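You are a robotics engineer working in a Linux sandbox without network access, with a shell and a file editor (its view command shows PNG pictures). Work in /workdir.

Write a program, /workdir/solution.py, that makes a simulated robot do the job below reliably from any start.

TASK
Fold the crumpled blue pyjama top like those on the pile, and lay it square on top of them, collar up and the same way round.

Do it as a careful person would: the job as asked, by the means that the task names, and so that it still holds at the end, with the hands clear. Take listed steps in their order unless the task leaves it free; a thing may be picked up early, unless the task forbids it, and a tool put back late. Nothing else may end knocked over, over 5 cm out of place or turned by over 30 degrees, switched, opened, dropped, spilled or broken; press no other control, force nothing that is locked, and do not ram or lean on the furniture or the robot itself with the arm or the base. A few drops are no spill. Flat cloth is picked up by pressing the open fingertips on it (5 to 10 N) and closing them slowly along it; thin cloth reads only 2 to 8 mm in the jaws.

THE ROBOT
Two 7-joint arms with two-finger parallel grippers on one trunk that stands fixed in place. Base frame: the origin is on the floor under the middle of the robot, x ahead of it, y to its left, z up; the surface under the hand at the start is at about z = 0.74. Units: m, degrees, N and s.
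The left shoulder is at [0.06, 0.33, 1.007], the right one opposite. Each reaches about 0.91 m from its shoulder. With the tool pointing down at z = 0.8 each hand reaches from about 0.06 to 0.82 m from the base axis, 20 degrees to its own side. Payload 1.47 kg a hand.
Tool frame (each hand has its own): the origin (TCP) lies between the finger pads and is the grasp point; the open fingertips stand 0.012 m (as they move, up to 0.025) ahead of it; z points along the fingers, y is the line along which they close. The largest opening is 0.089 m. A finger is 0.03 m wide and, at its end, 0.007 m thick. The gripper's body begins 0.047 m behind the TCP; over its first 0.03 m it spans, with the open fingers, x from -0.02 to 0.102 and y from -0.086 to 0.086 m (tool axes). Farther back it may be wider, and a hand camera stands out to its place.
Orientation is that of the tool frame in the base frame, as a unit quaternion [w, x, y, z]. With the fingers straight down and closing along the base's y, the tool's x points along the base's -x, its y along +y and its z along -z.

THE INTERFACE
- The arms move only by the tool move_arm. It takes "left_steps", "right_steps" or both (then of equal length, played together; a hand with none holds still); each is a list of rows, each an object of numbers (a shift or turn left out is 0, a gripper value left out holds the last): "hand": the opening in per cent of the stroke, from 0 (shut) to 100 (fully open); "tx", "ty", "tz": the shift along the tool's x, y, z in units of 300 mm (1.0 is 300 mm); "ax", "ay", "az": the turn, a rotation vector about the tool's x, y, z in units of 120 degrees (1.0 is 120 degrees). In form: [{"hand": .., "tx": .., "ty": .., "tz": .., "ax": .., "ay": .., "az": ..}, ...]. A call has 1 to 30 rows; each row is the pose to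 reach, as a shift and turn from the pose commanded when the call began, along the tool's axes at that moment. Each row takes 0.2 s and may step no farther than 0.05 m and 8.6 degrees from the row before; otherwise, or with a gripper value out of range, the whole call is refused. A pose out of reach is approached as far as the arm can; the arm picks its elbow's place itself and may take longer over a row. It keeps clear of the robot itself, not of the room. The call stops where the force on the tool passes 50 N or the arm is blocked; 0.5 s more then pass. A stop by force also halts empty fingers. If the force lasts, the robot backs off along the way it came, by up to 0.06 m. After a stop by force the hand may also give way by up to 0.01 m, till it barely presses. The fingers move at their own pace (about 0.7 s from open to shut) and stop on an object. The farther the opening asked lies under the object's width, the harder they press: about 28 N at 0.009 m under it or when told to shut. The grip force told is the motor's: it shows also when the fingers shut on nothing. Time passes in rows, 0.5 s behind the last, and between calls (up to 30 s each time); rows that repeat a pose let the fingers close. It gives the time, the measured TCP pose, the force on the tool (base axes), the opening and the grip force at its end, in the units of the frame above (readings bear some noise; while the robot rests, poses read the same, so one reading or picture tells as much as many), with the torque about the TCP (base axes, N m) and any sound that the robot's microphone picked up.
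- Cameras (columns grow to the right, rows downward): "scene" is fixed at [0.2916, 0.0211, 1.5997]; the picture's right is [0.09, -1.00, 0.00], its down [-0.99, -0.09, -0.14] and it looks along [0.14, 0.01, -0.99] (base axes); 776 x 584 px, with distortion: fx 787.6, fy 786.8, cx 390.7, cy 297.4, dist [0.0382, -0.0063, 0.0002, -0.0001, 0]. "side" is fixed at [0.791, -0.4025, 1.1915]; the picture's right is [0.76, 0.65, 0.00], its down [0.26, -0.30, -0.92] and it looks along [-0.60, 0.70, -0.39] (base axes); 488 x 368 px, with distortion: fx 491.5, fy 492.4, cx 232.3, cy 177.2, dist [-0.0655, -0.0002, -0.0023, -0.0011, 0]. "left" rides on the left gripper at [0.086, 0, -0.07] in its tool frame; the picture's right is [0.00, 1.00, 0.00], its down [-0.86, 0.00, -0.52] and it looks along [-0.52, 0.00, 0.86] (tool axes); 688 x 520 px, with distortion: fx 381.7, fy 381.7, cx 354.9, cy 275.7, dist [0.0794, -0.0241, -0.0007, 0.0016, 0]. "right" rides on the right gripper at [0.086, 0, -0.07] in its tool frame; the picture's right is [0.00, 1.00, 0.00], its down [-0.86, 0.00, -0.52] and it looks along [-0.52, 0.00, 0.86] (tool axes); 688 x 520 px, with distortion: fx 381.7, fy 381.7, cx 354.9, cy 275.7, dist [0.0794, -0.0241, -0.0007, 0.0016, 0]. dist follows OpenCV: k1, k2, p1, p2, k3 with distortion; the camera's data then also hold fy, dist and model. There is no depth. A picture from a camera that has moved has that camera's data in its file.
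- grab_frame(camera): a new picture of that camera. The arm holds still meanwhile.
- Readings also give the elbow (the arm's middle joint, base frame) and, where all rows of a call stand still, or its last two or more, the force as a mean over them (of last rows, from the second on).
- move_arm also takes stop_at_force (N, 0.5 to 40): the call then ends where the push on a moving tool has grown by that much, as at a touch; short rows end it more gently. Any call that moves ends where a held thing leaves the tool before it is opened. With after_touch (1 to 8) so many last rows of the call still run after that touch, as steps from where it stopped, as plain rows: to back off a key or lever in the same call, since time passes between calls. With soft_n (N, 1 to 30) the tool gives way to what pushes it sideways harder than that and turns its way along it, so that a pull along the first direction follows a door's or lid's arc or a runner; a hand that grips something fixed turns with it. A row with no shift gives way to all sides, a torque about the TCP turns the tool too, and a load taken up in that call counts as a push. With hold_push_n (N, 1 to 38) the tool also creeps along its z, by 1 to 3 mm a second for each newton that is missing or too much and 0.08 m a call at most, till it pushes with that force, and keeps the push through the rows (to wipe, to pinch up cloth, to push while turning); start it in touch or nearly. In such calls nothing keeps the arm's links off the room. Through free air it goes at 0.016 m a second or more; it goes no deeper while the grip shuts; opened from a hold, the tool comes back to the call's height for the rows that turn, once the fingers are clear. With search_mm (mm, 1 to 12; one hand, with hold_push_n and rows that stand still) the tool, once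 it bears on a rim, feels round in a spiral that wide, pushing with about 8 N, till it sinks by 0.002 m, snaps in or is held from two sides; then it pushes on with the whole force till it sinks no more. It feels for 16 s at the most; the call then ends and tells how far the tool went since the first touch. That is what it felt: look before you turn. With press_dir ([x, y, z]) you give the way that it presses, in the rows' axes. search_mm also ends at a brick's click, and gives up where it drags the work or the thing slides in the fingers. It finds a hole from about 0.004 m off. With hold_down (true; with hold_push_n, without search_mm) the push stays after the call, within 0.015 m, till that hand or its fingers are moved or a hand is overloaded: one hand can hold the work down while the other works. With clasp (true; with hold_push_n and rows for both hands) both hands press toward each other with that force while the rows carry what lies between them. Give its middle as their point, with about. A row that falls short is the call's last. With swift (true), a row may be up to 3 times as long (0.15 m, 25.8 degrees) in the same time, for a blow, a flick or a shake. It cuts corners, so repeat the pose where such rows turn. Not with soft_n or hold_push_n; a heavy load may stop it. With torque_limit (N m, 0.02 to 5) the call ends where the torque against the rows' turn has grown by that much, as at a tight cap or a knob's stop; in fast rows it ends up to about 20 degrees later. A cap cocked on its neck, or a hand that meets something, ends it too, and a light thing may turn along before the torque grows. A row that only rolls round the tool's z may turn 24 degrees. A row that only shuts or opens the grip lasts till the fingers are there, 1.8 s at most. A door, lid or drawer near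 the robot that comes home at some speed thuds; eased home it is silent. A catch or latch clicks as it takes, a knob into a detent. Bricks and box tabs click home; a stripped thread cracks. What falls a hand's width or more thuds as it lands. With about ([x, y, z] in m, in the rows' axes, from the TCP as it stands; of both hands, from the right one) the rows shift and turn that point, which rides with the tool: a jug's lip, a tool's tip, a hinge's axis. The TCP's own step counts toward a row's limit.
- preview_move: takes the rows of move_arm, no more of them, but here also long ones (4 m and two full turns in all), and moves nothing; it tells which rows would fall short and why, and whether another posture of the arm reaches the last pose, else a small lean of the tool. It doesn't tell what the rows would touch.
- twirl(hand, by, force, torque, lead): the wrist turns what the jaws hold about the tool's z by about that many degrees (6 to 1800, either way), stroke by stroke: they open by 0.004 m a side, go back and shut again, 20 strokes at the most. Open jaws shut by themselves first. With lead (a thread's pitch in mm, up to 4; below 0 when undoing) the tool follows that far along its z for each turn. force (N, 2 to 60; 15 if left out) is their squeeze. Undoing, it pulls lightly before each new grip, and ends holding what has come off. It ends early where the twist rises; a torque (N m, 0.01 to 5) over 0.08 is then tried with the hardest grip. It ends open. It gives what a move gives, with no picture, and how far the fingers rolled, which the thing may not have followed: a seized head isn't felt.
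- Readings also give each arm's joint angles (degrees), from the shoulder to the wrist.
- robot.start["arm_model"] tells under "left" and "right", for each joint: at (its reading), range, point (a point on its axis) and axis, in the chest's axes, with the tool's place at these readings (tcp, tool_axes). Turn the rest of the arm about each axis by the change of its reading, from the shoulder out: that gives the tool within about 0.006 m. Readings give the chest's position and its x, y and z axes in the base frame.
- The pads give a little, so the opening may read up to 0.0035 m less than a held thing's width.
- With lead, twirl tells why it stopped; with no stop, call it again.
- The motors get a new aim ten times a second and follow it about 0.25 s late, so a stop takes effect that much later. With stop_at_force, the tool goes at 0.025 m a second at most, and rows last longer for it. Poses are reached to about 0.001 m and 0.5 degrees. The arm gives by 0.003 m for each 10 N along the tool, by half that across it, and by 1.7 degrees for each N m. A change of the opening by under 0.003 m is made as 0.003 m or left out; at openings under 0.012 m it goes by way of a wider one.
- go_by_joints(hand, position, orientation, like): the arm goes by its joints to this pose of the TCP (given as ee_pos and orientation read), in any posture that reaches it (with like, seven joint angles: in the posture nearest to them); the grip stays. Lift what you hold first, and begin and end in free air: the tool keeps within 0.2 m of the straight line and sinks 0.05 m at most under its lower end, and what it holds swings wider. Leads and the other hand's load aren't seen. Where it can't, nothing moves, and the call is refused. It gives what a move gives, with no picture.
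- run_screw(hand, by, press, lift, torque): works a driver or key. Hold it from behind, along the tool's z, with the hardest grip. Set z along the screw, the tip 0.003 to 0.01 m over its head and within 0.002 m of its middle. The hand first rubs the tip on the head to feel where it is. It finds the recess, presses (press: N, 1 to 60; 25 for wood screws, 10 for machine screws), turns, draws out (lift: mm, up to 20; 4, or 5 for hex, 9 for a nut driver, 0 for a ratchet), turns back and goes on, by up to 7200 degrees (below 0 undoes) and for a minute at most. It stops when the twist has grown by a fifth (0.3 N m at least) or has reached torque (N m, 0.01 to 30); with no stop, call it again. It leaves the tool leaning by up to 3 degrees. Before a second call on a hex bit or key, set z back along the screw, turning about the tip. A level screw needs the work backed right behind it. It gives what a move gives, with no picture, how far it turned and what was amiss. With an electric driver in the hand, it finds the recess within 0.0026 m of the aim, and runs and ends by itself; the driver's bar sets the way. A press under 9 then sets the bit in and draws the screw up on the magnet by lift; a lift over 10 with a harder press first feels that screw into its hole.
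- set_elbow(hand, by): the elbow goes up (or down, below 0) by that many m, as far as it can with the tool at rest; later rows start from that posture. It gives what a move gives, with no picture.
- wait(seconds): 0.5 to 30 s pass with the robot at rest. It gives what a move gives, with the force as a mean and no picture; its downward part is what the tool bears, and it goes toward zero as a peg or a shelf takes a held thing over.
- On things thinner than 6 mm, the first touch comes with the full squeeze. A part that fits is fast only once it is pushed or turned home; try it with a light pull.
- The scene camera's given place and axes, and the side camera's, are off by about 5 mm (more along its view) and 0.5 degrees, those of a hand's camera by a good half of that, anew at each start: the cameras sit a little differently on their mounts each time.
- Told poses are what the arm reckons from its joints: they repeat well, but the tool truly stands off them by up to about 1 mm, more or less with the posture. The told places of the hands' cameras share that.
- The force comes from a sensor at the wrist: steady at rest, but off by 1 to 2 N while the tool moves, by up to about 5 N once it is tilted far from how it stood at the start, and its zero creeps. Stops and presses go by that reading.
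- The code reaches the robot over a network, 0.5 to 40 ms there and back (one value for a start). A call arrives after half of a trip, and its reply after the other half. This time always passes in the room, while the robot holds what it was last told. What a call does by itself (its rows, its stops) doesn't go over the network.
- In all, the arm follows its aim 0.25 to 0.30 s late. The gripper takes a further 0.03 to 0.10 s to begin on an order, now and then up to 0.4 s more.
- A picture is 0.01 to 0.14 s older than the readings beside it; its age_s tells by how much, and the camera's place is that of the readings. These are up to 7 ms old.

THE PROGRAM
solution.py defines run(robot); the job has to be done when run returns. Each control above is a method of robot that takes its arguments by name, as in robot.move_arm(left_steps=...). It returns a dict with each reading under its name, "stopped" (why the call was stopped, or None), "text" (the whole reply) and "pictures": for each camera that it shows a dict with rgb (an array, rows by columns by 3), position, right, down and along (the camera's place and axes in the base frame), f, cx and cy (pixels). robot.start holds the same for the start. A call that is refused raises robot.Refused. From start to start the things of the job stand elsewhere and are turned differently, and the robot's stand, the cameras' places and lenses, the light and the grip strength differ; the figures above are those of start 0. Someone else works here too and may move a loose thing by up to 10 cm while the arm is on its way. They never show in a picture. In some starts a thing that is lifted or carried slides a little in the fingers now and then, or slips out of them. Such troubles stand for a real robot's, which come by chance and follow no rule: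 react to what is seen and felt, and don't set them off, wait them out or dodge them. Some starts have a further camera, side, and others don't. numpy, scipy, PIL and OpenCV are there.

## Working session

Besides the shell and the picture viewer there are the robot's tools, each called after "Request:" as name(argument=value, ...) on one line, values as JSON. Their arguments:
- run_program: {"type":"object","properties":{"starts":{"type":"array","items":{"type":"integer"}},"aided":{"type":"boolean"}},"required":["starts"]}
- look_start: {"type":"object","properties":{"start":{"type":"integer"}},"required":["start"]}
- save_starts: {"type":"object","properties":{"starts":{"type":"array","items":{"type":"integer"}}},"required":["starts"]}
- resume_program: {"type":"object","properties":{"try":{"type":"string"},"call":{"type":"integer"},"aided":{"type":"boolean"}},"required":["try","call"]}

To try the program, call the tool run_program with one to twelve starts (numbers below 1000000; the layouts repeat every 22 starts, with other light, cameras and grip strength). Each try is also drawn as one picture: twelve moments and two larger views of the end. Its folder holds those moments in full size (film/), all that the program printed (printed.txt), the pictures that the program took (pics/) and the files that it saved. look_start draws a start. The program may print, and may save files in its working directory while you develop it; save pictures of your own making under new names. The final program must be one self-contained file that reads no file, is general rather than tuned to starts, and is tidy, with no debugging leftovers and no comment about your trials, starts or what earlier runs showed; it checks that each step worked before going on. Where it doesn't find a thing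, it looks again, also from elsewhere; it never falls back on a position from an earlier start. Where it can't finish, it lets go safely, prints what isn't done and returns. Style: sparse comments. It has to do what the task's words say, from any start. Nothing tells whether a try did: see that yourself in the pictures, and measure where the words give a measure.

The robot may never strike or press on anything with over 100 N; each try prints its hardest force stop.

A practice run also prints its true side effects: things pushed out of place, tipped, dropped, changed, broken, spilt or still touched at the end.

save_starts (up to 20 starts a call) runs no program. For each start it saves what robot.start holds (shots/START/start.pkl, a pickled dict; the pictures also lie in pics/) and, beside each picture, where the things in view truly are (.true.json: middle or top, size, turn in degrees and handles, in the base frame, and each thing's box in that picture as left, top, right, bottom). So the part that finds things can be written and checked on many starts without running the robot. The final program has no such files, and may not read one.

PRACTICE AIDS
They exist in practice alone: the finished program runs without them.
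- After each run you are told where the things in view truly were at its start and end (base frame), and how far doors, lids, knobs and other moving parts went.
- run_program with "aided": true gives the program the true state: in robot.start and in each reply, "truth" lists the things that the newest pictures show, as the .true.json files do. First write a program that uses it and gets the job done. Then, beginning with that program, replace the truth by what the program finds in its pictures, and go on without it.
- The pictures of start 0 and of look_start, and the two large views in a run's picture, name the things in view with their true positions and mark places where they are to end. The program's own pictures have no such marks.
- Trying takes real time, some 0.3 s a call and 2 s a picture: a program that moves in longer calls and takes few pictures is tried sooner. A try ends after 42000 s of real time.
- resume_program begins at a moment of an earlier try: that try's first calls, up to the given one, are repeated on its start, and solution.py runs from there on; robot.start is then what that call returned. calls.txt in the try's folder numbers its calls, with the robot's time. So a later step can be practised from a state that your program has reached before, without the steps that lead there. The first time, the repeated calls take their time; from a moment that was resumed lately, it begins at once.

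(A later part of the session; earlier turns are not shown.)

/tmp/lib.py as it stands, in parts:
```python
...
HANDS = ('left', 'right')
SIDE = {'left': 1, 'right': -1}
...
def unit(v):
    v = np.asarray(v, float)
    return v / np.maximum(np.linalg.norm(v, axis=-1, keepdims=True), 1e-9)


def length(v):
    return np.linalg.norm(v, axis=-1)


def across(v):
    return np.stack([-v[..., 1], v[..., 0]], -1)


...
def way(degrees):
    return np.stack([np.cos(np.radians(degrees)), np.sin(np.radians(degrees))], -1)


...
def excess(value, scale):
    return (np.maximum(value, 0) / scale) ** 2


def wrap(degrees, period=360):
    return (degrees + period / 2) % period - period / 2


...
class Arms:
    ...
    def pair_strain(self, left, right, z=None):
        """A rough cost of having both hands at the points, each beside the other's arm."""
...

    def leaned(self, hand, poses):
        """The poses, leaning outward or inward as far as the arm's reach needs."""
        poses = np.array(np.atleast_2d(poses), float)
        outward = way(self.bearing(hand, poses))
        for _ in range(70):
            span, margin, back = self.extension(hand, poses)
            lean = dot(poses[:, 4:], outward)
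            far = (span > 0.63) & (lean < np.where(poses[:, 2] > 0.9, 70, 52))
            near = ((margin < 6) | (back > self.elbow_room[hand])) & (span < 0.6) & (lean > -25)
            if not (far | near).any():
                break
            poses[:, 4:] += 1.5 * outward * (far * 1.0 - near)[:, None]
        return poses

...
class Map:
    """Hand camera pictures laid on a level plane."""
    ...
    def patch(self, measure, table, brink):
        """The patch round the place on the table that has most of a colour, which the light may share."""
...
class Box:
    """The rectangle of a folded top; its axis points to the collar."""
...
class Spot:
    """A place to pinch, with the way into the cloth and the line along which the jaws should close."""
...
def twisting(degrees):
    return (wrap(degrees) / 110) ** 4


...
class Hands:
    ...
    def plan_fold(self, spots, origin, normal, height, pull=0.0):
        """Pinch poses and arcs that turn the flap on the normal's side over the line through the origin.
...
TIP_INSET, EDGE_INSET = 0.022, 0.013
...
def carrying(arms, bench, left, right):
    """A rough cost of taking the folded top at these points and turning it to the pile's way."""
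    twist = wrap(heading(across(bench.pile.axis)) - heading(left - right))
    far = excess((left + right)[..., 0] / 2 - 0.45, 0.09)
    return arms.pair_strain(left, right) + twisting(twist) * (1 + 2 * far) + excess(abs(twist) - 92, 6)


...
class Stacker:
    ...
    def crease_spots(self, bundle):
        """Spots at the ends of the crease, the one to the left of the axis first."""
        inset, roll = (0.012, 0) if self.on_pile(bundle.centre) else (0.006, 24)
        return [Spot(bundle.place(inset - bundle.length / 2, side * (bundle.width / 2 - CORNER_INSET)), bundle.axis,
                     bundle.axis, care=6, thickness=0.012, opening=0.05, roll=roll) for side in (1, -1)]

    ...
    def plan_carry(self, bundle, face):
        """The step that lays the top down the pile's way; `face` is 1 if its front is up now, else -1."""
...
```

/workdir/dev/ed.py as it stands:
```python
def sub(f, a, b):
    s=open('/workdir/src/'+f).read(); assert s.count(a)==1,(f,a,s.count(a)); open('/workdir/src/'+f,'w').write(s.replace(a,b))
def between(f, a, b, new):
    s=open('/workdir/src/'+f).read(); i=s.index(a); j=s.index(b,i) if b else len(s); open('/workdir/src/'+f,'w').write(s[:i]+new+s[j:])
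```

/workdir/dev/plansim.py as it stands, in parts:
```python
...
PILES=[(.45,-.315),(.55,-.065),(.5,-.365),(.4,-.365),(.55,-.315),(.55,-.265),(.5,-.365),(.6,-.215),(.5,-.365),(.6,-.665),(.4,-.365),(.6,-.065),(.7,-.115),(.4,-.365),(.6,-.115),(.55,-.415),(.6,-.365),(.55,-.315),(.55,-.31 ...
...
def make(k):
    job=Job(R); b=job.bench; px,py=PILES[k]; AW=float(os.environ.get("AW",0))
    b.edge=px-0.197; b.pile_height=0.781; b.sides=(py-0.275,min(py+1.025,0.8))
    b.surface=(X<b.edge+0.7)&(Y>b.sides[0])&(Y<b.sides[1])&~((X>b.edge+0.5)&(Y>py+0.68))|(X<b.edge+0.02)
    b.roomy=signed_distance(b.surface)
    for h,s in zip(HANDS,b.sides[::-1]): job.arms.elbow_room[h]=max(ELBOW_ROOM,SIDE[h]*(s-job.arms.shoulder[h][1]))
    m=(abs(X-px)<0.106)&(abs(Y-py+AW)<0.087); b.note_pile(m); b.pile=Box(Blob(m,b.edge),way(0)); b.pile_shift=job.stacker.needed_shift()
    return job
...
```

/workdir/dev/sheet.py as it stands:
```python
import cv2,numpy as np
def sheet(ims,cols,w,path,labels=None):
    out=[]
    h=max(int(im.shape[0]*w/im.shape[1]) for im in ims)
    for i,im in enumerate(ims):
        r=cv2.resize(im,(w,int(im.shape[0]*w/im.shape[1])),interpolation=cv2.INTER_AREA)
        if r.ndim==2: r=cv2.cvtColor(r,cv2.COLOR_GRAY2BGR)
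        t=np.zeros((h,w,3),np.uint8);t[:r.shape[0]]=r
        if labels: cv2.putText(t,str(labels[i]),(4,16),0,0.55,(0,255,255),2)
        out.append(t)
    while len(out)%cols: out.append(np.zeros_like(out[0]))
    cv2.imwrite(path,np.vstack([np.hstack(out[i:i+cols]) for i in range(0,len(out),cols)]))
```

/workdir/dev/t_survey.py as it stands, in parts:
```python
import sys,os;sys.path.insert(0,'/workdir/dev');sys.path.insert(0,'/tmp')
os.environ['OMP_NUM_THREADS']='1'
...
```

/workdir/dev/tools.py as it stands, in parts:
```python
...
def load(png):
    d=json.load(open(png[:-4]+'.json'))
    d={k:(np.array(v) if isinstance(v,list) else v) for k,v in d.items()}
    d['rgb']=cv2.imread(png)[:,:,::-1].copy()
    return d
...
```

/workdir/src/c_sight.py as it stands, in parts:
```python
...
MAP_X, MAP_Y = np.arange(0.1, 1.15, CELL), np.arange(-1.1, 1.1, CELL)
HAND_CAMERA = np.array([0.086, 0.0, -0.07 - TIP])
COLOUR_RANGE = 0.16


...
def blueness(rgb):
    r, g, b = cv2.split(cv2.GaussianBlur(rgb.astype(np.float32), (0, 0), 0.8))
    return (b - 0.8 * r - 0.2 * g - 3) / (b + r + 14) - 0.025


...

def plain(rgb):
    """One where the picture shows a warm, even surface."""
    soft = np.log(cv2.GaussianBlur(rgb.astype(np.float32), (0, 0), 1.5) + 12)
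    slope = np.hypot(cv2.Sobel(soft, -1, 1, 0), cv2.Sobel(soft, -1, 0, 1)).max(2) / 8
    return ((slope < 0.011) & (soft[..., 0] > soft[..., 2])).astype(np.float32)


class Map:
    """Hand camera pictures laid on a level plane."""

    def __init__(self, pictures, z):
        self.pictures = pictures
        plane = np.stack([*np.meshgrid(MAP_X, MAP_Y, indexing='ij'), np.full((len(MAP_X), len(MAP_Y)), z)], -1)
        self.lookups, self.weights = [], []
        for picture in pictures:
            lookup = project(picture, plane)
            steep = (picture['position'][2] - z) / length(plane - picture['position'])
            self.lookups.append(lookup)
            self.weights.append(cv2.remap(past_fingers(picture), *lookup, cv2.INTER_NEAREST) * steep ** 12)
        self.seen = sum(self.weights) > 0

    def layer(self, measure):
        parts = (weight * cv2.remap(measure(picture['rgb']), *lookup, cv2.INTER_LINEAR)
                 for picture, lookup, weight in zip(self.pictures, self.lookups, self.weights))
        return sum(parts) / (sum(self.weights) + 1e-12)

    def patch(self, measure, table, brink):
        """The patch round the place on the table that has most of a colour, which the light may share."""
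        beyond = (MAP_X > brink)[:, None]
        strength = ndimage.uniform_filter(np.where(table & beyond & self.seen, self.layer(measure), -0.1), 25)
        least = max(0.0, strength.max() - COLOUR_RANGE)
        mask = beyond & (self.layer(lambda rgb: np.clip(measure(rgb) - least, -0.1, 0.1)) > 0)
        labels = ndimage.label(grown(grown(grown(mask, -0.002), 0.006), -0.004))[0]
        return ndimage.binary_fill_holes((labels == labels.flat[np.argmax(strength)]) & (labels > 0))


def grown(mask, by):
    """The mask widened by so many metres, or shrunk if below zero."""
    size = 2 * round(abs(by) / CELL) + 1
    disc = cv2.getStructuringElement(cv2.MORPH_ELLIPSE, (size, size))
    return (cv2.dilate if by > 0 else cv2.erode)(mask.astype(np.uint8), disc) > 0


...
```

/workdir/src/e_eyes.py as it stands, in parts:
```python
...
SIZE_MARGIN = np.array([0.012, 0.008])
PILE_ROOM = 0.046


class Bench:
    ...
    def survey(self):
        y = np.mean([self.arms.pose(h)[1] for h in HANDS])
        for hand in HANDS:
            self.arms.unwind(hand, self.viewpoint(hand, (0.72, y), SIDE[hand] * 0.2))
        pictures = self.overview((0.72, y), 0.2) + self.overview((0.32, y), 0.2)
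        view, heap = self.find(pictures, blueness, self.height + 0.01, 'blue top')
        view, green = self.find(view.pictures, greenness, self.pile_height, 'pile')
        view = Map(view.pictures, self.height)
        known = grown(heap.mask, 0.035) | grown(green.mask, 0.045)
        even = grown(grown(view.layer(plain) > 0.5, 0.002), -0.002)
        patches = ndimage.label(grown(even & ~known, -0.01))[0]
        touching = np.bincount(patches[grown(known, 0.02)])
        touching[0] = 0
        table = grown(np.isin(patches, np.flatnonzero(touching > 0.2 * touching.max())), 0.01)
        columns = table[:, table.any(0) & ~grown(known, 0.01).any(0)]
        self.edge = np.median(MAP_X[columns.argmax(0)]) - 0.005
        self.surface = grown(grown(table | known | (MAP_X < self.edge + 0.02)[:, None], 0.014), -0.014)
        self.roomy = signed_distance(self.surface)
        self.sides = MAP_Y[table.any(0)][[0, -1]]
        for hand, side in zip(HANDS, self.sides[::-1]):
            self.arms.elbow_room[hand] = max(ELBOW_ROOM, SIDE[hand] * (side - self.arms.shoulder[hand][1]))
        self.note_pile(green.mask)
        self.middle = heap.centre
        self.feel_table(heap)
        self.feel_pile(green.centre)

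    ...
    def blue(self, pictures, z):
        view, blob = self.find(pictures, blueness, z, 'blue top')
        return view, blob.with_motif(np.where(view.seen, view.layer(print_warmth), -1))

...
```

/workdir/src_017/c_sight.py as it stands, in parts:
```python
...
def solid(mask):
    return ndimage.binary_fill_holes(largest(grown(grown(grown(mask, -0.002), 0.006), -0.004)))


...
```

View /workdir/view/a.png

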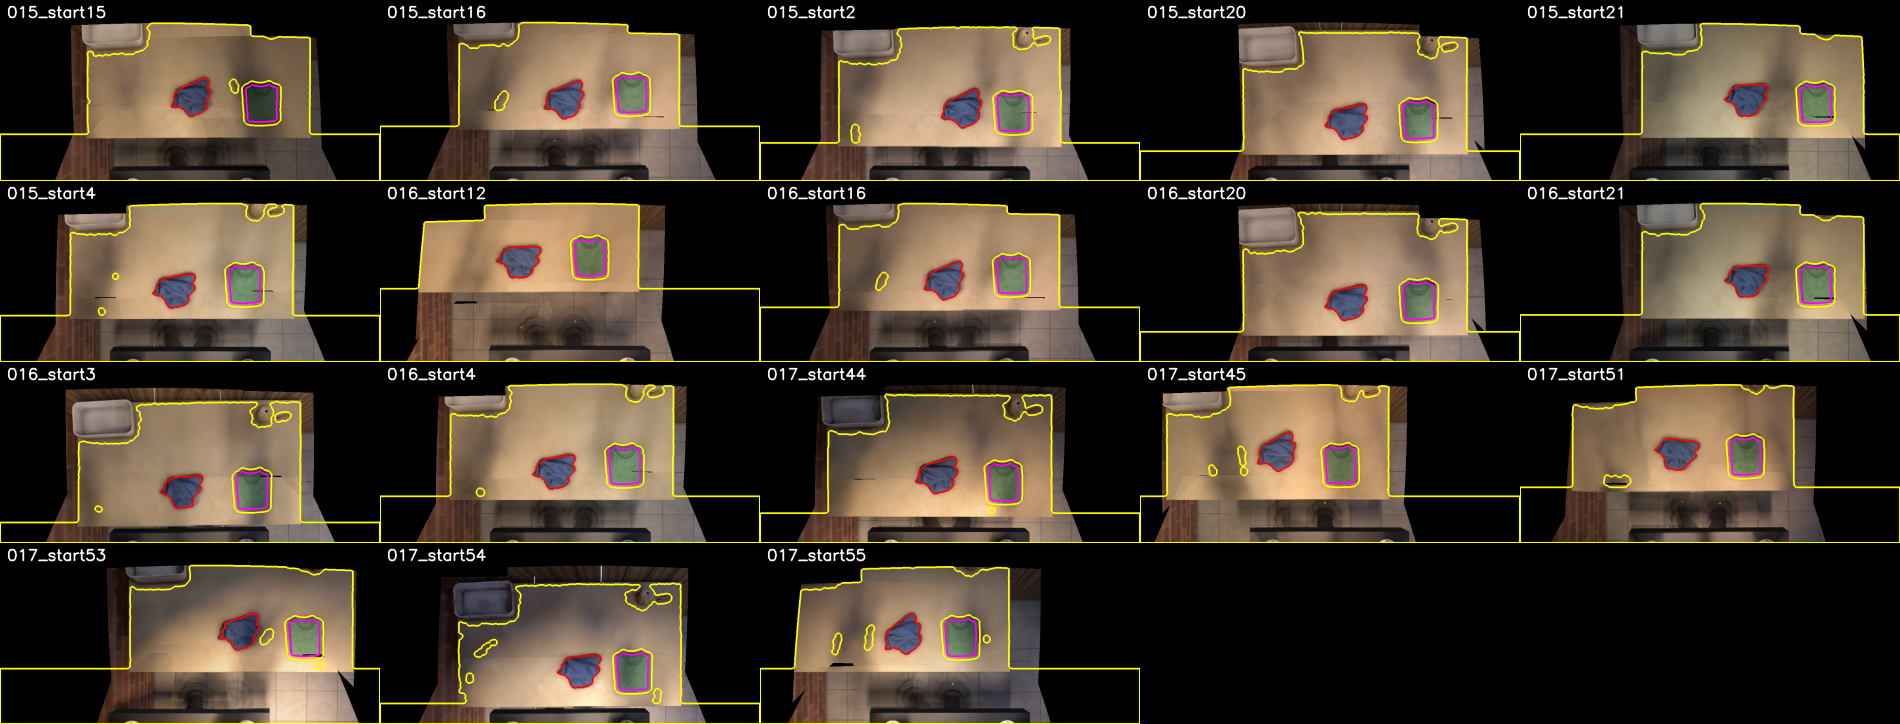

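```bash
cd /workdir; cat > /tmp/e1.py <<'E'
import sys; sys.path.insert(0,'/workdir/dev')
from ed import *
f='c_sight.py'
between(f,"def plain(rgb):","class Map:",'''def contrast(rgb):
    soft = np.log(cv2.GaussianBlur(rgb.astype(np.float32), (0, 0), 1.5) + 12)
    return np.hypot(cv2.Sobel(soft, -1, 1, 0), cv2.Sobel(soft, -1, 0, 1)).max(2) / 8


def plain(rgb):
    """One where the picture shows an even surface that isn't blue."""
    return np.float32((contrast(rgb) < 0.011) & (blueness(rgb) < -0.02))


''')
f='e_eyes.py'
sub(f,"""        self.surface = grown(grown(table | known | (MAP_X < self.edge + 0.02)[:, None], 0.014), -0.014)
""","""        doubtful = grown(grown(~(table | known | (MAP_X < self.edge + 0.02)[:, None]), -0.014), 0.014)
        self.surface = ~ndimage.binary_propagation(doubtful & (view.layer(contrast) > SHARP_EDGE), mask=doubtful)
""")
sub(f,"PILE_ROOM = 0.046\n","PILE_ROOM = 0.046\nSHARP_EDGE = 0.035\n")
E
python /tmp/e1.py; cat >> dev/t_survey.py <<'E'
E
sed -i 's/^    print(d\[5:\].*$/    c=v.layer(contrast); L,n=ndimage.label(DOUBT); print(d[5:],round(b.edge,3),b.sides.round(2),[(from_cells(np.argwhere(L==i).mean(0)[::-1]).round(2).tolist(),round(float(c[L==i].max()),3)) for i in range(1,n+1) if (L==i).sum()<20000])/' dev/t_survey.py
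./build.sh /tmp/lib.py; sed -i 's/^        self.surface = ~ndimage.binary_prop/        import builtins; builtins.DOUBT = doubtful\n&/' /tmp/lib.py; python dev/t_survey.py '017_*,016_*,015_*'
```

```text
015_start15 0.351 [-0.7   0.59] [([0.65, -0.26], 0.019)]
015_start16 0.397 [-0.63  0.64] [([0.56, 0.4], 0.017)]
015_start2 0.301 [-0.64  0.64] [([0.37, 0.55], 0.02)]
015_start20 0.253 [-0.79  0.5 ] [([0.88, -0.69], 0.135)]
015_start21 0.351 [-0.89  0.39] []
015_start4 0.349 [-0.6   0.69] [([0.39, 0.51], 0.015), ([0.6, 0.43], 0.014)]
016_start12 0.505 [-0.4   0.88] []
016_start16 0.397 [-0.63  0.64] [([0.57, 0.39], 0.017)]
016_start20 0.255 [-0.8  0.5] []
016_start21 0.353 [-0.89  0.39] []
016_start3 0.199 [-0.64  0.64] [([0.3, 0.53], 0.017), ([0.83, -0.54], 0.171)]
016_start4 0.351 [-0.6   0.69] [([0.39, 0.52], 0.016)]
017_start44 0.253 [-0.59  0.71] [([0.29, -0.24], 0.013)]
017_start45 0.351 [-0.34  0.94] [([0.52, 0.5], 0.017), ([0.52, 0.68], 0.018), ([0.6, 0.51], 0.017)]
017_start51 0.403 [-0.49  0.8 ] [([0.46, 0.54], 0.023)]
017_start53 0.401 [-0.94  0.35] [([0.44, -0.75], 0.006), ([0.6, -0.45], 0.023)]
017_start54 0.199 [-0.65  0.64] [([0.26, -0.51], 0.009), ([0.36, 0.58], 0.019), ([0.54, 0.49], 0.02)]
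017_start55 0.401 [-0.34  0.9 ] [([0.56, 0.65], 0.019), ([0.6, 0.47], 0.017), ([0.59, -0.21], 0.017)]
```

View /workdir/view/a.png

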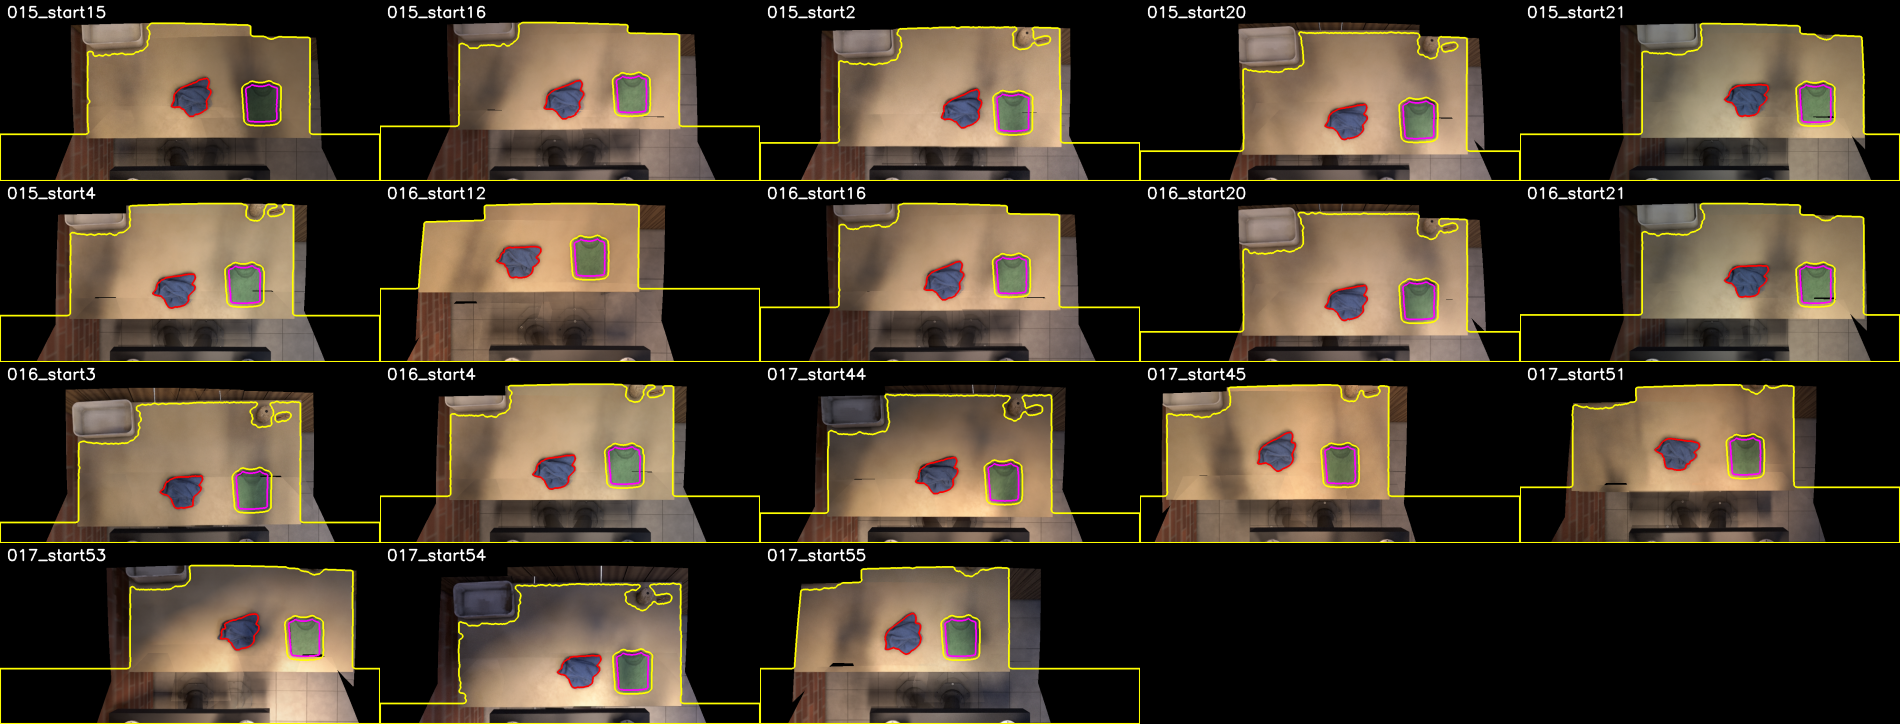

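```bash
cd /workdir; sed -i 's/SHARP_EDGE = 0.035/SHARP_EDGE = 0.05/' src/e_eyes.py; ./build.sh /tmp/lib.py; cat src_017/[a-z]_*.py > /tmp/old.py; cat > dev/t_cmp.py <<'E'
import sys,os;sys.path.insert(0,'/workdir/dev');sys.path.insert(0,'/tmp')
os.environ['OMP_NUM_THREADS']='1'
from tools import load,sheet,glob,pickle
import lib,old,numpy as np,cv2
for d in sorted(sum((glob.glob('runs/'+g) for g in sys.argv[1].split(',')),[])):
    edge=float([l for l in open(d+'/log.txt') if l.startswith('SURVEY')][0].split()[2])
    fs=sorted(f for f in glob.glob(f'{d}/pics/*.png') if ('left' in f or 'right' in f) and '000_' not in f)[4:]
    out=[]
    for a,b in list(zip(fs[::2],fs[1::2]))[1::2]:
        ps=[load(a),load(b)]; v=lib.Map(ps,0.746); o=old.Map(ps,0.746)
        m=v.patch(lib.blueness,True,edge); n=old.solid((o.layer(old.blueness)>0.5)&(lib.MAP_X>edge)[:,None])
        per=max(1,len(max(cv2.findContours(m.astype(np.uint8),0,1)[0] or [[0]],key=len)))
        out.append(f'{(int(m.sum())-int(n.sum()))/per*2:.1f}')
    print(d[5:],'mean edge shift mm',' '.join(out),flush=True)
E
timeout 500 python dev/t_cmp.py '017_*,016_start4,016_start20'
```

```text
016_start20 mean edge shift mm -0.6 -0.5 -1.0 -0.8 -0.5 -0.8 -0.3 -1.2
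016_start4 mean edge shift mm -0.6 -0.8 -0.8 -0.6 -0.5 -0.1 -0.6 -0.5 -0.5 -0.5 -0.6
017_start44 mean edge shift mm 0.3 -0.6 -0.5 -0.3 -0.3
017_start45 mean edge shift mm 0.0 0.0 0.0 0.0 0.0 0.0 0.0 0.0 0.0 0.0 -0.0
017_start51 mean edge shift mm -0.0 0.1 0.0 0.0 0.1 -0.0 0.0 0.1 0.0 0.0 0.0
017_start53 mean edge shift mm -0.2 -1.3 -1.2 -2.4 -2.5 -2.5 -1.8 -6.4 -0.2 -1.5 -1.5 -1.6 -1.5 -0.7
017_start54 mean edge shift mm -0.7 -2.3 -50.4 -3.2 -3.8 -2.4 -3.0 -4.1 -38.3 -3.1 -2.9 -2.6 -1.4 -0.4
017_start55 mean edge shift mm -0.5 -0.6 -45.9 -0.6 -0.8 -0.8 -0.6 -1.5 -49.6 -48.2 -47.0 -47.8 -44.8 -45.5 -47.3 -48.1 -49.5 -48.5 -46.8 -47.1 -49.1 -45.0 -48.2 -46.3 -48.2 -48.8 -44.4 -47.3 -47.7 -46.2 -46.9
```

```bash
cd /workdir; cat > dev/t_tab.py <<'E'
import sys;sys.path.insert(0,'/workdir/dev')
from plansim import *
k=int(sys.argv[1]); job=make(k); B=job.bench; B.pile_shift=0.0
def box(m,ax):
    b=Box.__new__(Box); b.centre=m+0.105*ax; b.axis=ax; b.width,b.length=0.18,0.224; return b
print('layout',k,PILES[k]); ys=[float(v) for v in sys.argv[2].split(',')]
for y in ys:
    print('y',y,'   '+''.join(f'{a:>12d}' for a in (180,-160,-140,-120,-100,-80,80,100,120,140,160)))
    for x in (0.45,0.5,0.55,0.6,0.65,0.7):
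        row=[]
        for a in (180,-160,-140,-120,-100,-80,80,100,120,140,160):
            ax=way(a); m=np.array([x,y]); bx=box(m-0.007*ax,ax)
            p=job.stacker.plan_carry(bx,-1)
            rough=float(carrying(job.arms,B,*[s.point for s in job.stacker.crease_spots(bx)][::-1]))
            if p:
                off=max(abs(wrap(q[3]-a-90,180)) for q in p.poses.values()); row.append(f'{p.cost:.0f}/{off:.0f}({rough:.0f})')
            else: row.append(f'-({rough:.0f})')
        print(f'x {x:.2f}',''.join(f'{r:>12}' for r in row),flush=True)
E
time python dev/t_tab.py 4 0.0,0.15
```

```text
layout 4 (0.55, -0.315)
y 0.0             180        -160        -140        -120        -100         -80          80         100         120         140         160
x 0.45       3/0(0)      3/0(0)      3/0(0)      3/0(0)      3/0(1)      3/0(5)      4/0(5)      3/0(1)      3/0(0)      3/0(0)      3/0(0)
x 0.50       3/0(0)      3/0(0)      3/0(0)      3/0(0)      3/0(1)     6/15(5)     7/15(5)      4/0(1)      3/0(0)      3/0(0)      3/0(0)
x 0.55       3/0(0)      3/0(0)      3/0(0)      4/0(0)      4/0(2)     5/15(7)     6/15(7)     5/15(2)      4/0(0)      3/0(0)      3/0(0)
x 0.60       3/0(0)      3/0(0)      3/0(0)      3/0(1)     9/30(3)        -(9)        -(9)    10/30(3)      4/0(1)      4/0(0)      3/0(0)
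x 0.65       3/0(0)      4/0(0)      4/0(0)    11/30(1)    19/45(5)   31/60(13)   35/60(13)    21/45(5)    12/30(1)      5/0(0)      4/0(0)
x 0.70       5/0(0)     5/15(0)     8/15(1)    16/30(2)    16/30(7)   41/60(18)   47/60(18)    18/30(7)    18/30(2)    11/15(1)     5/15(0)
y 0.15             180        -160        -140        -120        -100         -80          80         100         120         140         160
x 0.45       3/0(0)      3/0(0)      3/0(0)      3/0(0)     6/15(0)    20/45(4)      4/0(7)      3/0(2)      3/0(1)      3/0(0)      3/0(0)
x 0.50       3/0(0)      3/0(0)      4/0(0)      3/0(0)    12/30(1)        -(4)      4/0(8)      3/0(2)      3/0(1)      3/0(0)      3/0(0)
x 0.55       3/0(0)      3/0(0)      4/0(0)    10/30(0)    30/45(2)        -(6)     8/15(9)      3/0(3)      3/0(1)      3/0(0)      3/0(0)
x 0.60       3/0(0)      4/0(0)     7/15(0)    12/30(1)    41/60(3)    47/75(9)    9/30(12)      4/0(4)      4/0(1)      3/0(0)      3/0(0)
x 0.65       5/0(0)     6/15(0)    12/30(1)    13/30(2)    31/60(7)   35/60(17)       -(15)     5/15(6)      4/0(2)      4/0(0)      3/0(0)
x 0.70       6/0(1)    12/30(1)    23/45(4)   24/45(10)   27/45(70)       -(84)   29/45(20)    11/30(8)     9/15(3)      6/0(1)      5/0(0)
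real	1m33.978s
user	1m31.837s
sys	0m0.136s
```

```bash
cd /workdir; cat > dev/t_cmp2.py <<'E'
import sys,os;sys.path.insert(0,'/workdir/dev');sys.path.insert(0,'/tmp')
os.environ['OMP_NUM_THREADS']='1'
from tools import load,sheet,glob,pickle
import lib,old,numpy as np,cv2
ims=[]
for spec in sys.argv[1:]:
    r,idx=spec.split(':'); d='runs/'+r
    edge=float([l for l in open(d+'/log.txt') if l.startswith('SURVEY')][0].split()[2])
    fs=sorted(f for f in glob.glob(f'{d}/pics/*.png') if ('left' in f or 'right' in f) and '000_' not in f)[4:]
    pairs=list(zip(fs[::2],fs[1::2]))[1::2]
    for i in map(int,idx.split(',')):
        ps=[load(f) for f in pairs[i]]; v=lib.Map(ps,0.746); o=old.Map(ps,0.746)
        m=v.patch(lib.blueness,True,edge); n=old.solid((o.layer(old.blueness)>0.5)&(lib.MAP_X>edge)[:,None])
        im=np.dstack([v.layer(lambda c:c[...,k].astype(np.float32)) for k in (2,1,0)]).astype(np.uint8)
        t=v.layer(lib.blueness); he=cv2.applyColorMap(np.uint8(np.clip((t+0.2)/0.5,0,1)*255),cv2.COLORMAP_JET)
        r0,c0=np.argwhere(m).mean(0).astype(int); r0=max(r0,150)
        for I in (im,he):
            I=cv2.resize(I,None,fx=2,fy=2)
            for mm,c in ((n,(0,255,255)),(m,(0,0,255))):
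                if I is not None and I.shape and mm is not None: cv2.drawContours(I,cv2.findContours(cv2.resize(mm.astype(np.uint8),None,fx=2,fy=2,interpolation=0),1,1)[0],-1,c,1)
            ims.append(I[2*r0-300:2*r0+300,2*c0-300:2*c0+300][::-1,::-1])
        print(spec,i,np.percentile(t[m],[2,10,50,90,99]).round(2), np.percentile(t[lib.grown(n,0.03)&~lib.grown(n,0.01)],[10,50,90,99]).round(2))
sheet(ims,4,470,'view/a.png')
E
python dev/t_cmp2.py 017_start53:7,4 017_start54:7,4
```

```text
017_start53:7,4 7 [-0.    0.    0.01  0.01  0.01] [-0.12 -0.01 -0.    0.  ]
017_start53:7,4 4 [0.13 0.14 0.18 0.27 0.29] [-0.24 -0.17 -0.1  -0.08]
017_start54:7,4 7 [0.17 0.21 0.26 0.33 0.35] [-0.18 -0.08 -0.06 -0.05]
017_start54:7,4 4 [0.07 0.18 0.22 0.28 0.32] [-0.2  -0.19  0.    0.  ]Traceback (most recent call last):
  File "/workdir/dev/t_cmp2.py", line 23, in <module>
    sheet(ims,4,470,'view/a.png')
    ~~~~~^^^^^^^^^^^^^^^^^^^^^^^^
  File "/workdir/dev/sheet.py", line 4, in sheet
    h=max(int(im.shape[0]*w/im.shape[1]) for im in ims)
  File "/workdir/dev/sheet.py", line 4, in <genexpr>
    h=max(int(im.shape[0]*w/im.shape[1]) for im in ims)
              ~~~~~~~~~~~~~^~~~~~~~~~~~
ZeroDivisionError: division by zero
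```

View /workdir/view/a.png

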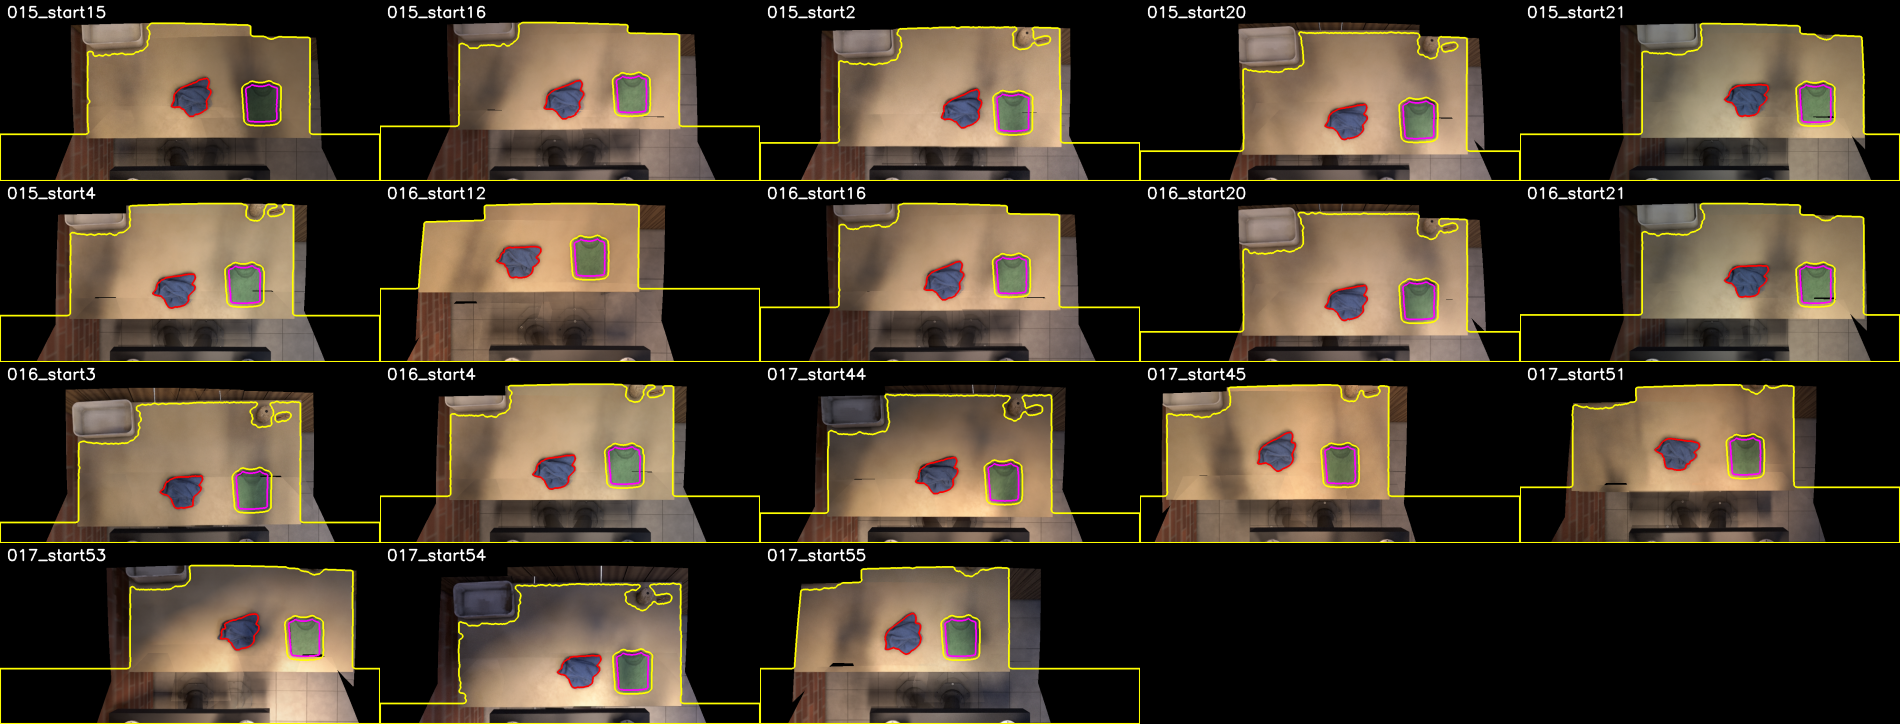

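```bash
cd /workdir; cat > /tmp/e1.py <<'E'
import sys; sys.path.insert(0,'/workdir/dev')
from ed import *
f='c_sight.py'
sub(f,"COLOUR_RANGE = 0.16\n","")
sub(f,"least = max(0.0, strength.max() - COLOUR_RANGE)","least = 0.3 * max(0.0, strength.max() - 0.14)")
sub(f,"    return (b - 0.8 * r - 0.2 * g - 3) / (b + r + 14) - 0.025","    return np.minimum((b - 0.8 * r - 0.2 * g - 3) / (b + r + 14) - 0.025, 3 * (b - g) / (b + g + 14))")
f='b_arms.py'
sub(f,'''    def leaned(self, hand, poses):''','''    def crowding(self, left, right):
        """A rough cost of having the hands close together where they can't lean apart."""
        middle, apart = (left + right) / 2, 0.16 * unit(left - right)
        return sum(excess(length(middle + SIDE[h] * apart - self.shoulder[h][:2]) - 0.69, 0.024) for h in HANDS)

    def leaned(self, hand, poses):''')
f='g_spread.py'
sub(f,"""    far = excess((left + right)[..., 0] / 2 - 0.45, 0.09)
    return arms.pair_strain(left, right) + twisting(twist) * (1 + 2 * far) + excess(abs(twist) - 92, 6)""",
"""    return arms.pair_strain(left, right) + arms.crowding(left, right) + twisting(twist) + excess(abs(twist) - 92, 6)""")
E
python /tmp/e1.py; ./build.sh /tmp/lib.py; cat > dev/t_tab2.py <<'E'
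import sys;sys.path.insert(0,'/workdir/dev')
from plansim import *
k=int(sys.argv[1]); job=make(k); B=job.bench; B.pile_shift=0.0; A=job.arms
print('layout',k,PILES[k]); ys=[float(v) for v in sys.argv[2].split(',')]
AS=(180,-160,-140,-120,-100,-80,-40,0,40,80,100,120,140,160)
B.off_pile[:]=1
for y in ys:
    print('y',y,'   '+''.join(f'{a:>11d}' for a in AS))
    for x in (0.45,0.5,0.55,0.6,0.65):
        row=[]
        for a in AS:
            ax=way(a); m=np.array([x,y]); hem=m-0.206*ax
            spots=[Spot(hem+EDGE_INSET*ax+s*0.06*across(ax),ax,ax,care=1.0,thickness=0.008) for s in (1,-1)]
            p=job.hands.plan_fold(spots,m,-ax,0.024,0)
            P=np.array([s.point for s in spots]); G=P+0.35*ax
            rough=min((A.pair_strain(*P[::o])+0.5*A.pair_strain(*G[::o],0.74),A.crowding(*P[::o]),A.crowding(*G[::o])) for o in (1,-1))
            r='%.0f,%.0f,%.0f'%rough
            if p:
                off=max(abs(wrap(q[3]-a-90,180)) for q in p.poses.values()); row.append(f'{p.cost:.0f}/{off:.0f}:{r}')
            else: row.append(f'-:{r}')
        print(f'x {x:.2f}',' '.join(f'{r:>10}' for r in row),flush=True)
E
python dev/t_tab2.py 4 0.0,0.15 & python dev/t_cmp.py '017_start53,017_start54,017_start45,016_start4'; wait
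```

```text
016_start4 mean edge shift mm -0.2 -0.4 -0.3 -0.3 -0.3 -0.1 -0.3 -0.3 -0.2 -0.2 -0.2
layout 4 (0.55, -0.315)
y 0.0            180       -160       -140       -120       -100        -80        -40          0         40         80        100        120        140        160
x 0.45 3/15:0,0,0 2/15:0,0,0 3/15:0,2,0 5/30:0,7,0 3/30:1,9,0 2/15:2,0,3 2/15:0,0,0 3/15:0,0,0 2/15:0,0,0 2/15:2,0,3 3/30:1,9,0 5/30:0,7,0 3/15:0,2,0 2/15:0,0,0
017_start45 mean edge shift mm 0.0 0.0 0.0 0.0 0.0 0.0 -0.1 0.0 0.0 0.0 -0.0
x 0.50 3/15:0,0,0 3/15:0,1,0 3/30:0,10,0 7/45:1,19,0 4/30:1,21,0 2/15:2,0,12 2/15:0,0,3 3/15:0,0,0 2/15:0,0,3 2/15:2,0,12 4/30:1,21,0 7/45:1,19,0 3/30:0,10,0 3/15:0,1,0
017_start53 mean edge shift mm -0.2 -0.5 -0.4 -0.6 -0.7 -0.7 -0.6 -6.4 -0.2 -0.6 -0.7 -0.6 -0.6 -0.3
x 0.55  3/0:0,1,0 4/30:1,10,0 8/60:1,26,0 10/75:1,37,0 7/15:2,39,0 2/15:2,0,27 2/15:0,0,13 3/15:0,0,0 2/15:0,0,13 2/15:2,0,27 7/15:2,39,0 10/75:1,37,0 8/60:1,26,0 4/30:1,10,0
017_start54 mean edge shift mm -0.3 -0.9 -48.1 -1.0 -0.9 -0.6 -1.0 -1.5 -36.2 -1.0 -0.9 -0.9 -0.6 -0.2
x 0.60 6/30:2,14,0 8/60:4,27,0 11/75:8,49,0 11/60:8,63,0 10/45:5,64,0 3/15:3,0,48 3/15:0,0,31  3/0:0,0,3 3/15:0,0,31 3/15:3,0,48 10/45:5,64,0 11/60:8,63,0 11/75:8,49,0 8/60:4,27,0
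x 0.65 23/90:13,43,0 21/90:69,53,0  -:75,79,0 -:18,70,44 19/60:7,22,65 3/15:3,2,76 7/30:1,0,56 4/0:1,0,20 7/30:1,0,56 3/15:3,2,76 19/60:7,22,65 -:18,70,44  -:75,79,0 21/90:69,53,0
y 0.15            180       -160       -140       -120       -100        -80        -40          0         40         80        100        120        140        160
x 0.45 5/15:1,0,0 4/15:1,4,0 7/45:2,22,0 11/60:5,41,0 5/30:5,54,0 3/15:3,54,0  2/0:1,0,0 3/15:4,0,0 3/30:0,0,10 2/0:1,0,37 2/15:2,0,0 3/15:1,0,0  4/0:0,0,0  4/0:1,0,0
x 0.50 4/30:1,1,0 5/45:3,15,0 13/75:10,40,0 17/75:22,33,0 5/30:10,10,0 3/15:5,0,0  2/0:0,0,0 2/15:1,0,0 4/30:1,0,23 2/0:1,0,57 2/15:2,1,0 3/30:1,2,0 4/15:0,1,0 2/15:0,0,0
x 0.55 3/30:2,7,0 12/75:62,33,0  -:75,65,0  -:81,92,0 10/45:15,17,1  3/0:5,1,5  2/0:0,0,3 3/15:0,0,2 7/30:1,0,43 4/30:2,0,82 2/15:3,9,0 6/45:1,12,0 4/30:0,9,0 3/15:0,3,0
x 0.60 8/45:12,24,0  -:81,57,0  -:98,96,0  -:99,78,1 14/45:74,29,9 6/30:6,3,16 2/0:0,0,14 3/15:1,0,10  -:27,0,70 8/60:6,12,16 10/75:3,24,0 8/60:1,29,0 7/45:1,26,0 8/45:2,16,0
x 0.65  -:82,57,0 -:110,90,0 -:131,135,0 -:122,119,9 -:88,53,23 9/60:11,9,36 3/0:1,0,33 6/15:1,0,32 -:27,0,103 12/60:7,28,37 8/60:4,46,4 11/75:3,55,0 8/60:5,50,0 11/75:11,44,0
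```

```bash
cd /workdir; grep -n "ACT\|STOP\|SET DOWN\|BOX\|SHIFT\|SLID" runs/017_start53/log.txt | cut -c1-260 | tail -32; grep -n -i "wall" runs/017_start53/*.txt | head -5
```

```text
292:SET DOWN <run_path>.Trouble: the cloth is not in the fingers
301:BOX centre [0.603, 0.103] axis 105.3 w 0.172 l 0.217 fill 0.92 spill 0.008
304:ACT cost 12.2  L(0.692,0.021 0 0,0) R(0.568,-0.013 -15 15,18) -> L(0.475,-0.250 81 32,1) R(0.488,-0.378 66 19,24) top L(0.722,-0.233 81 56,-12) R(0.733,-0.344 66 7,22) wrench 17 on -174 keys 5 r6121
316:   #282 487.4s r6468 move15 L [0.442, 0.184, 1.122] F[-0.1, 0.2, 0.1] g25.6 q[82, -28, -43, 110, -25, 85, 61] STOP stopped in row 13 (left hand): the arm was blocked (forearm on something outside); the commanded pose is now the measured one
318:SET DOWN <run_path>.Trouble: stopped in row 13 (left hand): the arm was blocked (forearm on something outside); the commanded pose is now the measured one
325:ACT cost 0.3 strip R(0.672,-0.375 42 0,0) -> R(0.423,0.216 42 20,-22)  on 130 keys 4 r6484
326:   #286 496.6s r6499 move10 L [0.457, 0.27, 1.191] F[0.1, 0.5, -0.2] g88.8 q[79, -26, -48, 94, -23, 99, 27] STOP stopped in row 10 (left hand): the arm was blocked (forearm on something outside); the commanded pose is now the measured one
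328:SET DOWN <run_path>.Trouble: stopped in row 10 (left hand): the arm was blocked (forearm on something outside); the commanded pose is now the measured one
335:ACT cost 0.3 strip R(0.674,-0.372 47 0,0) -> R(0.423,0.216 47 20,-22)  on 130 keys 4 r6510
336:   #290 503.4s r6522 move10 L [0.461, 0.274, 1.194] F[-0.1, 0.0, -0.2] g88.8 q[79, -27, -48, 94, -24, 98, 28] STOP stopped in row 10 (left hand): the arm was blocked (forearm on something outside); the commanded pose is now the measured one
338:SET DOWN <run_path>.Trouble: stopped in row 10 (left hand): the arm was blocked (forearm on something outside); the commanded pose is now the measured one
345:ACT cost 0.4 strip R(0.683,-0.354 71 0,0) -> R(0.423,0.216 71 20,-22)  on 130 keys 4 r6535
346:   #294 511.4s r6550 move10 L [0.462, 0.274, 1.193] F[0.0, 0.1, 0.0] g88.8 q[80, -27, -49, 94, -24, 98, 28] STOP stopped in row 10 (left hand): the arm was blocked (forearm on something outside); the commanded pose is now the measured one
348:SET DOWN <run_path>.Trouble: stopped in row 10 (left hand): the arm was blocked (forearm on something outside); the commanded pose is now the measured one
355:ACT cost 0.5 strip R(0.670,-0.258 -28 0,-0) -> R(0.423,0.216 -28 20,-22)  on 130 keys 4 r6560
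356:   #298 519.0s r6573 move10 L [0.46, 0.273, 1.193] F[0.0, 0.3, -0.3] g88.8 q[76, -26, -47, 95, -22, 97, 26] STOP stopped in row 10 (left hand): the arm was blocked (forearm on something outside); the commanded pose is now the measured one
358:SET DOWN <run_path>.Trouble: stopped in row 10 (left hand): the arm was blocked (forearm on something outside); the commanded pose is now the measured one
365:ACT cost 0.4 strip R(0.676,-0.273 85 0,0) -> R(0.423,0.216 85 20,-22)  on 130 keys 4 r6585
366:   #302 527.0s r6600 move10 L [0.461, 0.295, 1.193] F[0.0, 0.2, -0.1] g88.8 q[76, -26, -49, 93, -21, 99, 24] STOP stopped in row 10 (left hand): the arm was blocked (forearm on something outside); the commanded pose is now the measured one
368:SET DOWN <run_path>.Trouble: stopped in row 10 (left hand): the arm was blocked (forearm on something outside); the commanded pose is now the measured one
375:ACT cost 0.5 strip R(0.672,-0.262 -38 0,-0) -> R(0.423,0.216 -38 20,-22)  on 130 keys 4 r6612
376:   #306 534.2s r6624 move10 L [0.461, 0.291, 1.192] F[-0.1, -0.1, -0.1] g88.8 q[76, -26, -48, 94, -22, 98, 24] STOP stopped in row 10 (left hand): the arm was blocked (forearm on something outside); the commanded pose is now the measured one
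378:SET DOWN <run_path>.Trouble: stopped in row 10 (left hand): the arm was blocked (forearm on something outside); the commanded pose is now the measured one
385:ACT cost 0.5 strip R(0.670,-0.259 -29 0,-0) -> R(0.423,0.216 -29 20,-22)  on 130 keys 4 r6636
386:   #310 542.0s r6650 move10 L [0.46, 0.293, 1.192] F[0.1, 0.4, 0.0] g88.8 q[72, -24, -47, 94, -19, 98, 22] STOP stopped in row 10 (left hand): the arm was blocked (forearm on something outside); the commanded pose is now the measured one
388:SET DOWN <run_path>.Trouble: stopped in row 10 (left hand): the arm was blocked (forearm on something outside); the commanded pose is now the measured one
395:ACT cost 0.4 strip R(0.682,-0.355 69 0,0) -> R(0.423,0.216 69 20,-22)  on 130 keys 4 r6660
427:ACT cost 46.2 ends L(0.429,0.192 23 0,0) R(0.699,-0.127 48 0,0) -> L(0.729,0.266 -8 -7,-2) R(0.809,-0.187 17 12,2)  on 10 keys 4 r7025
446:SET DOWN <run_path>.Trouble: the cloth is not in the fingers
462:ACT cost 0.3 strip R(0.435,0.005 80 0,0) -> R(0.423,0.216 80 20,-22)  on 130 keys 4 r7602
463:SET DOWN <run_path>.GiveUp: time
474:SLID [0.579, -0.304] -0.362
```

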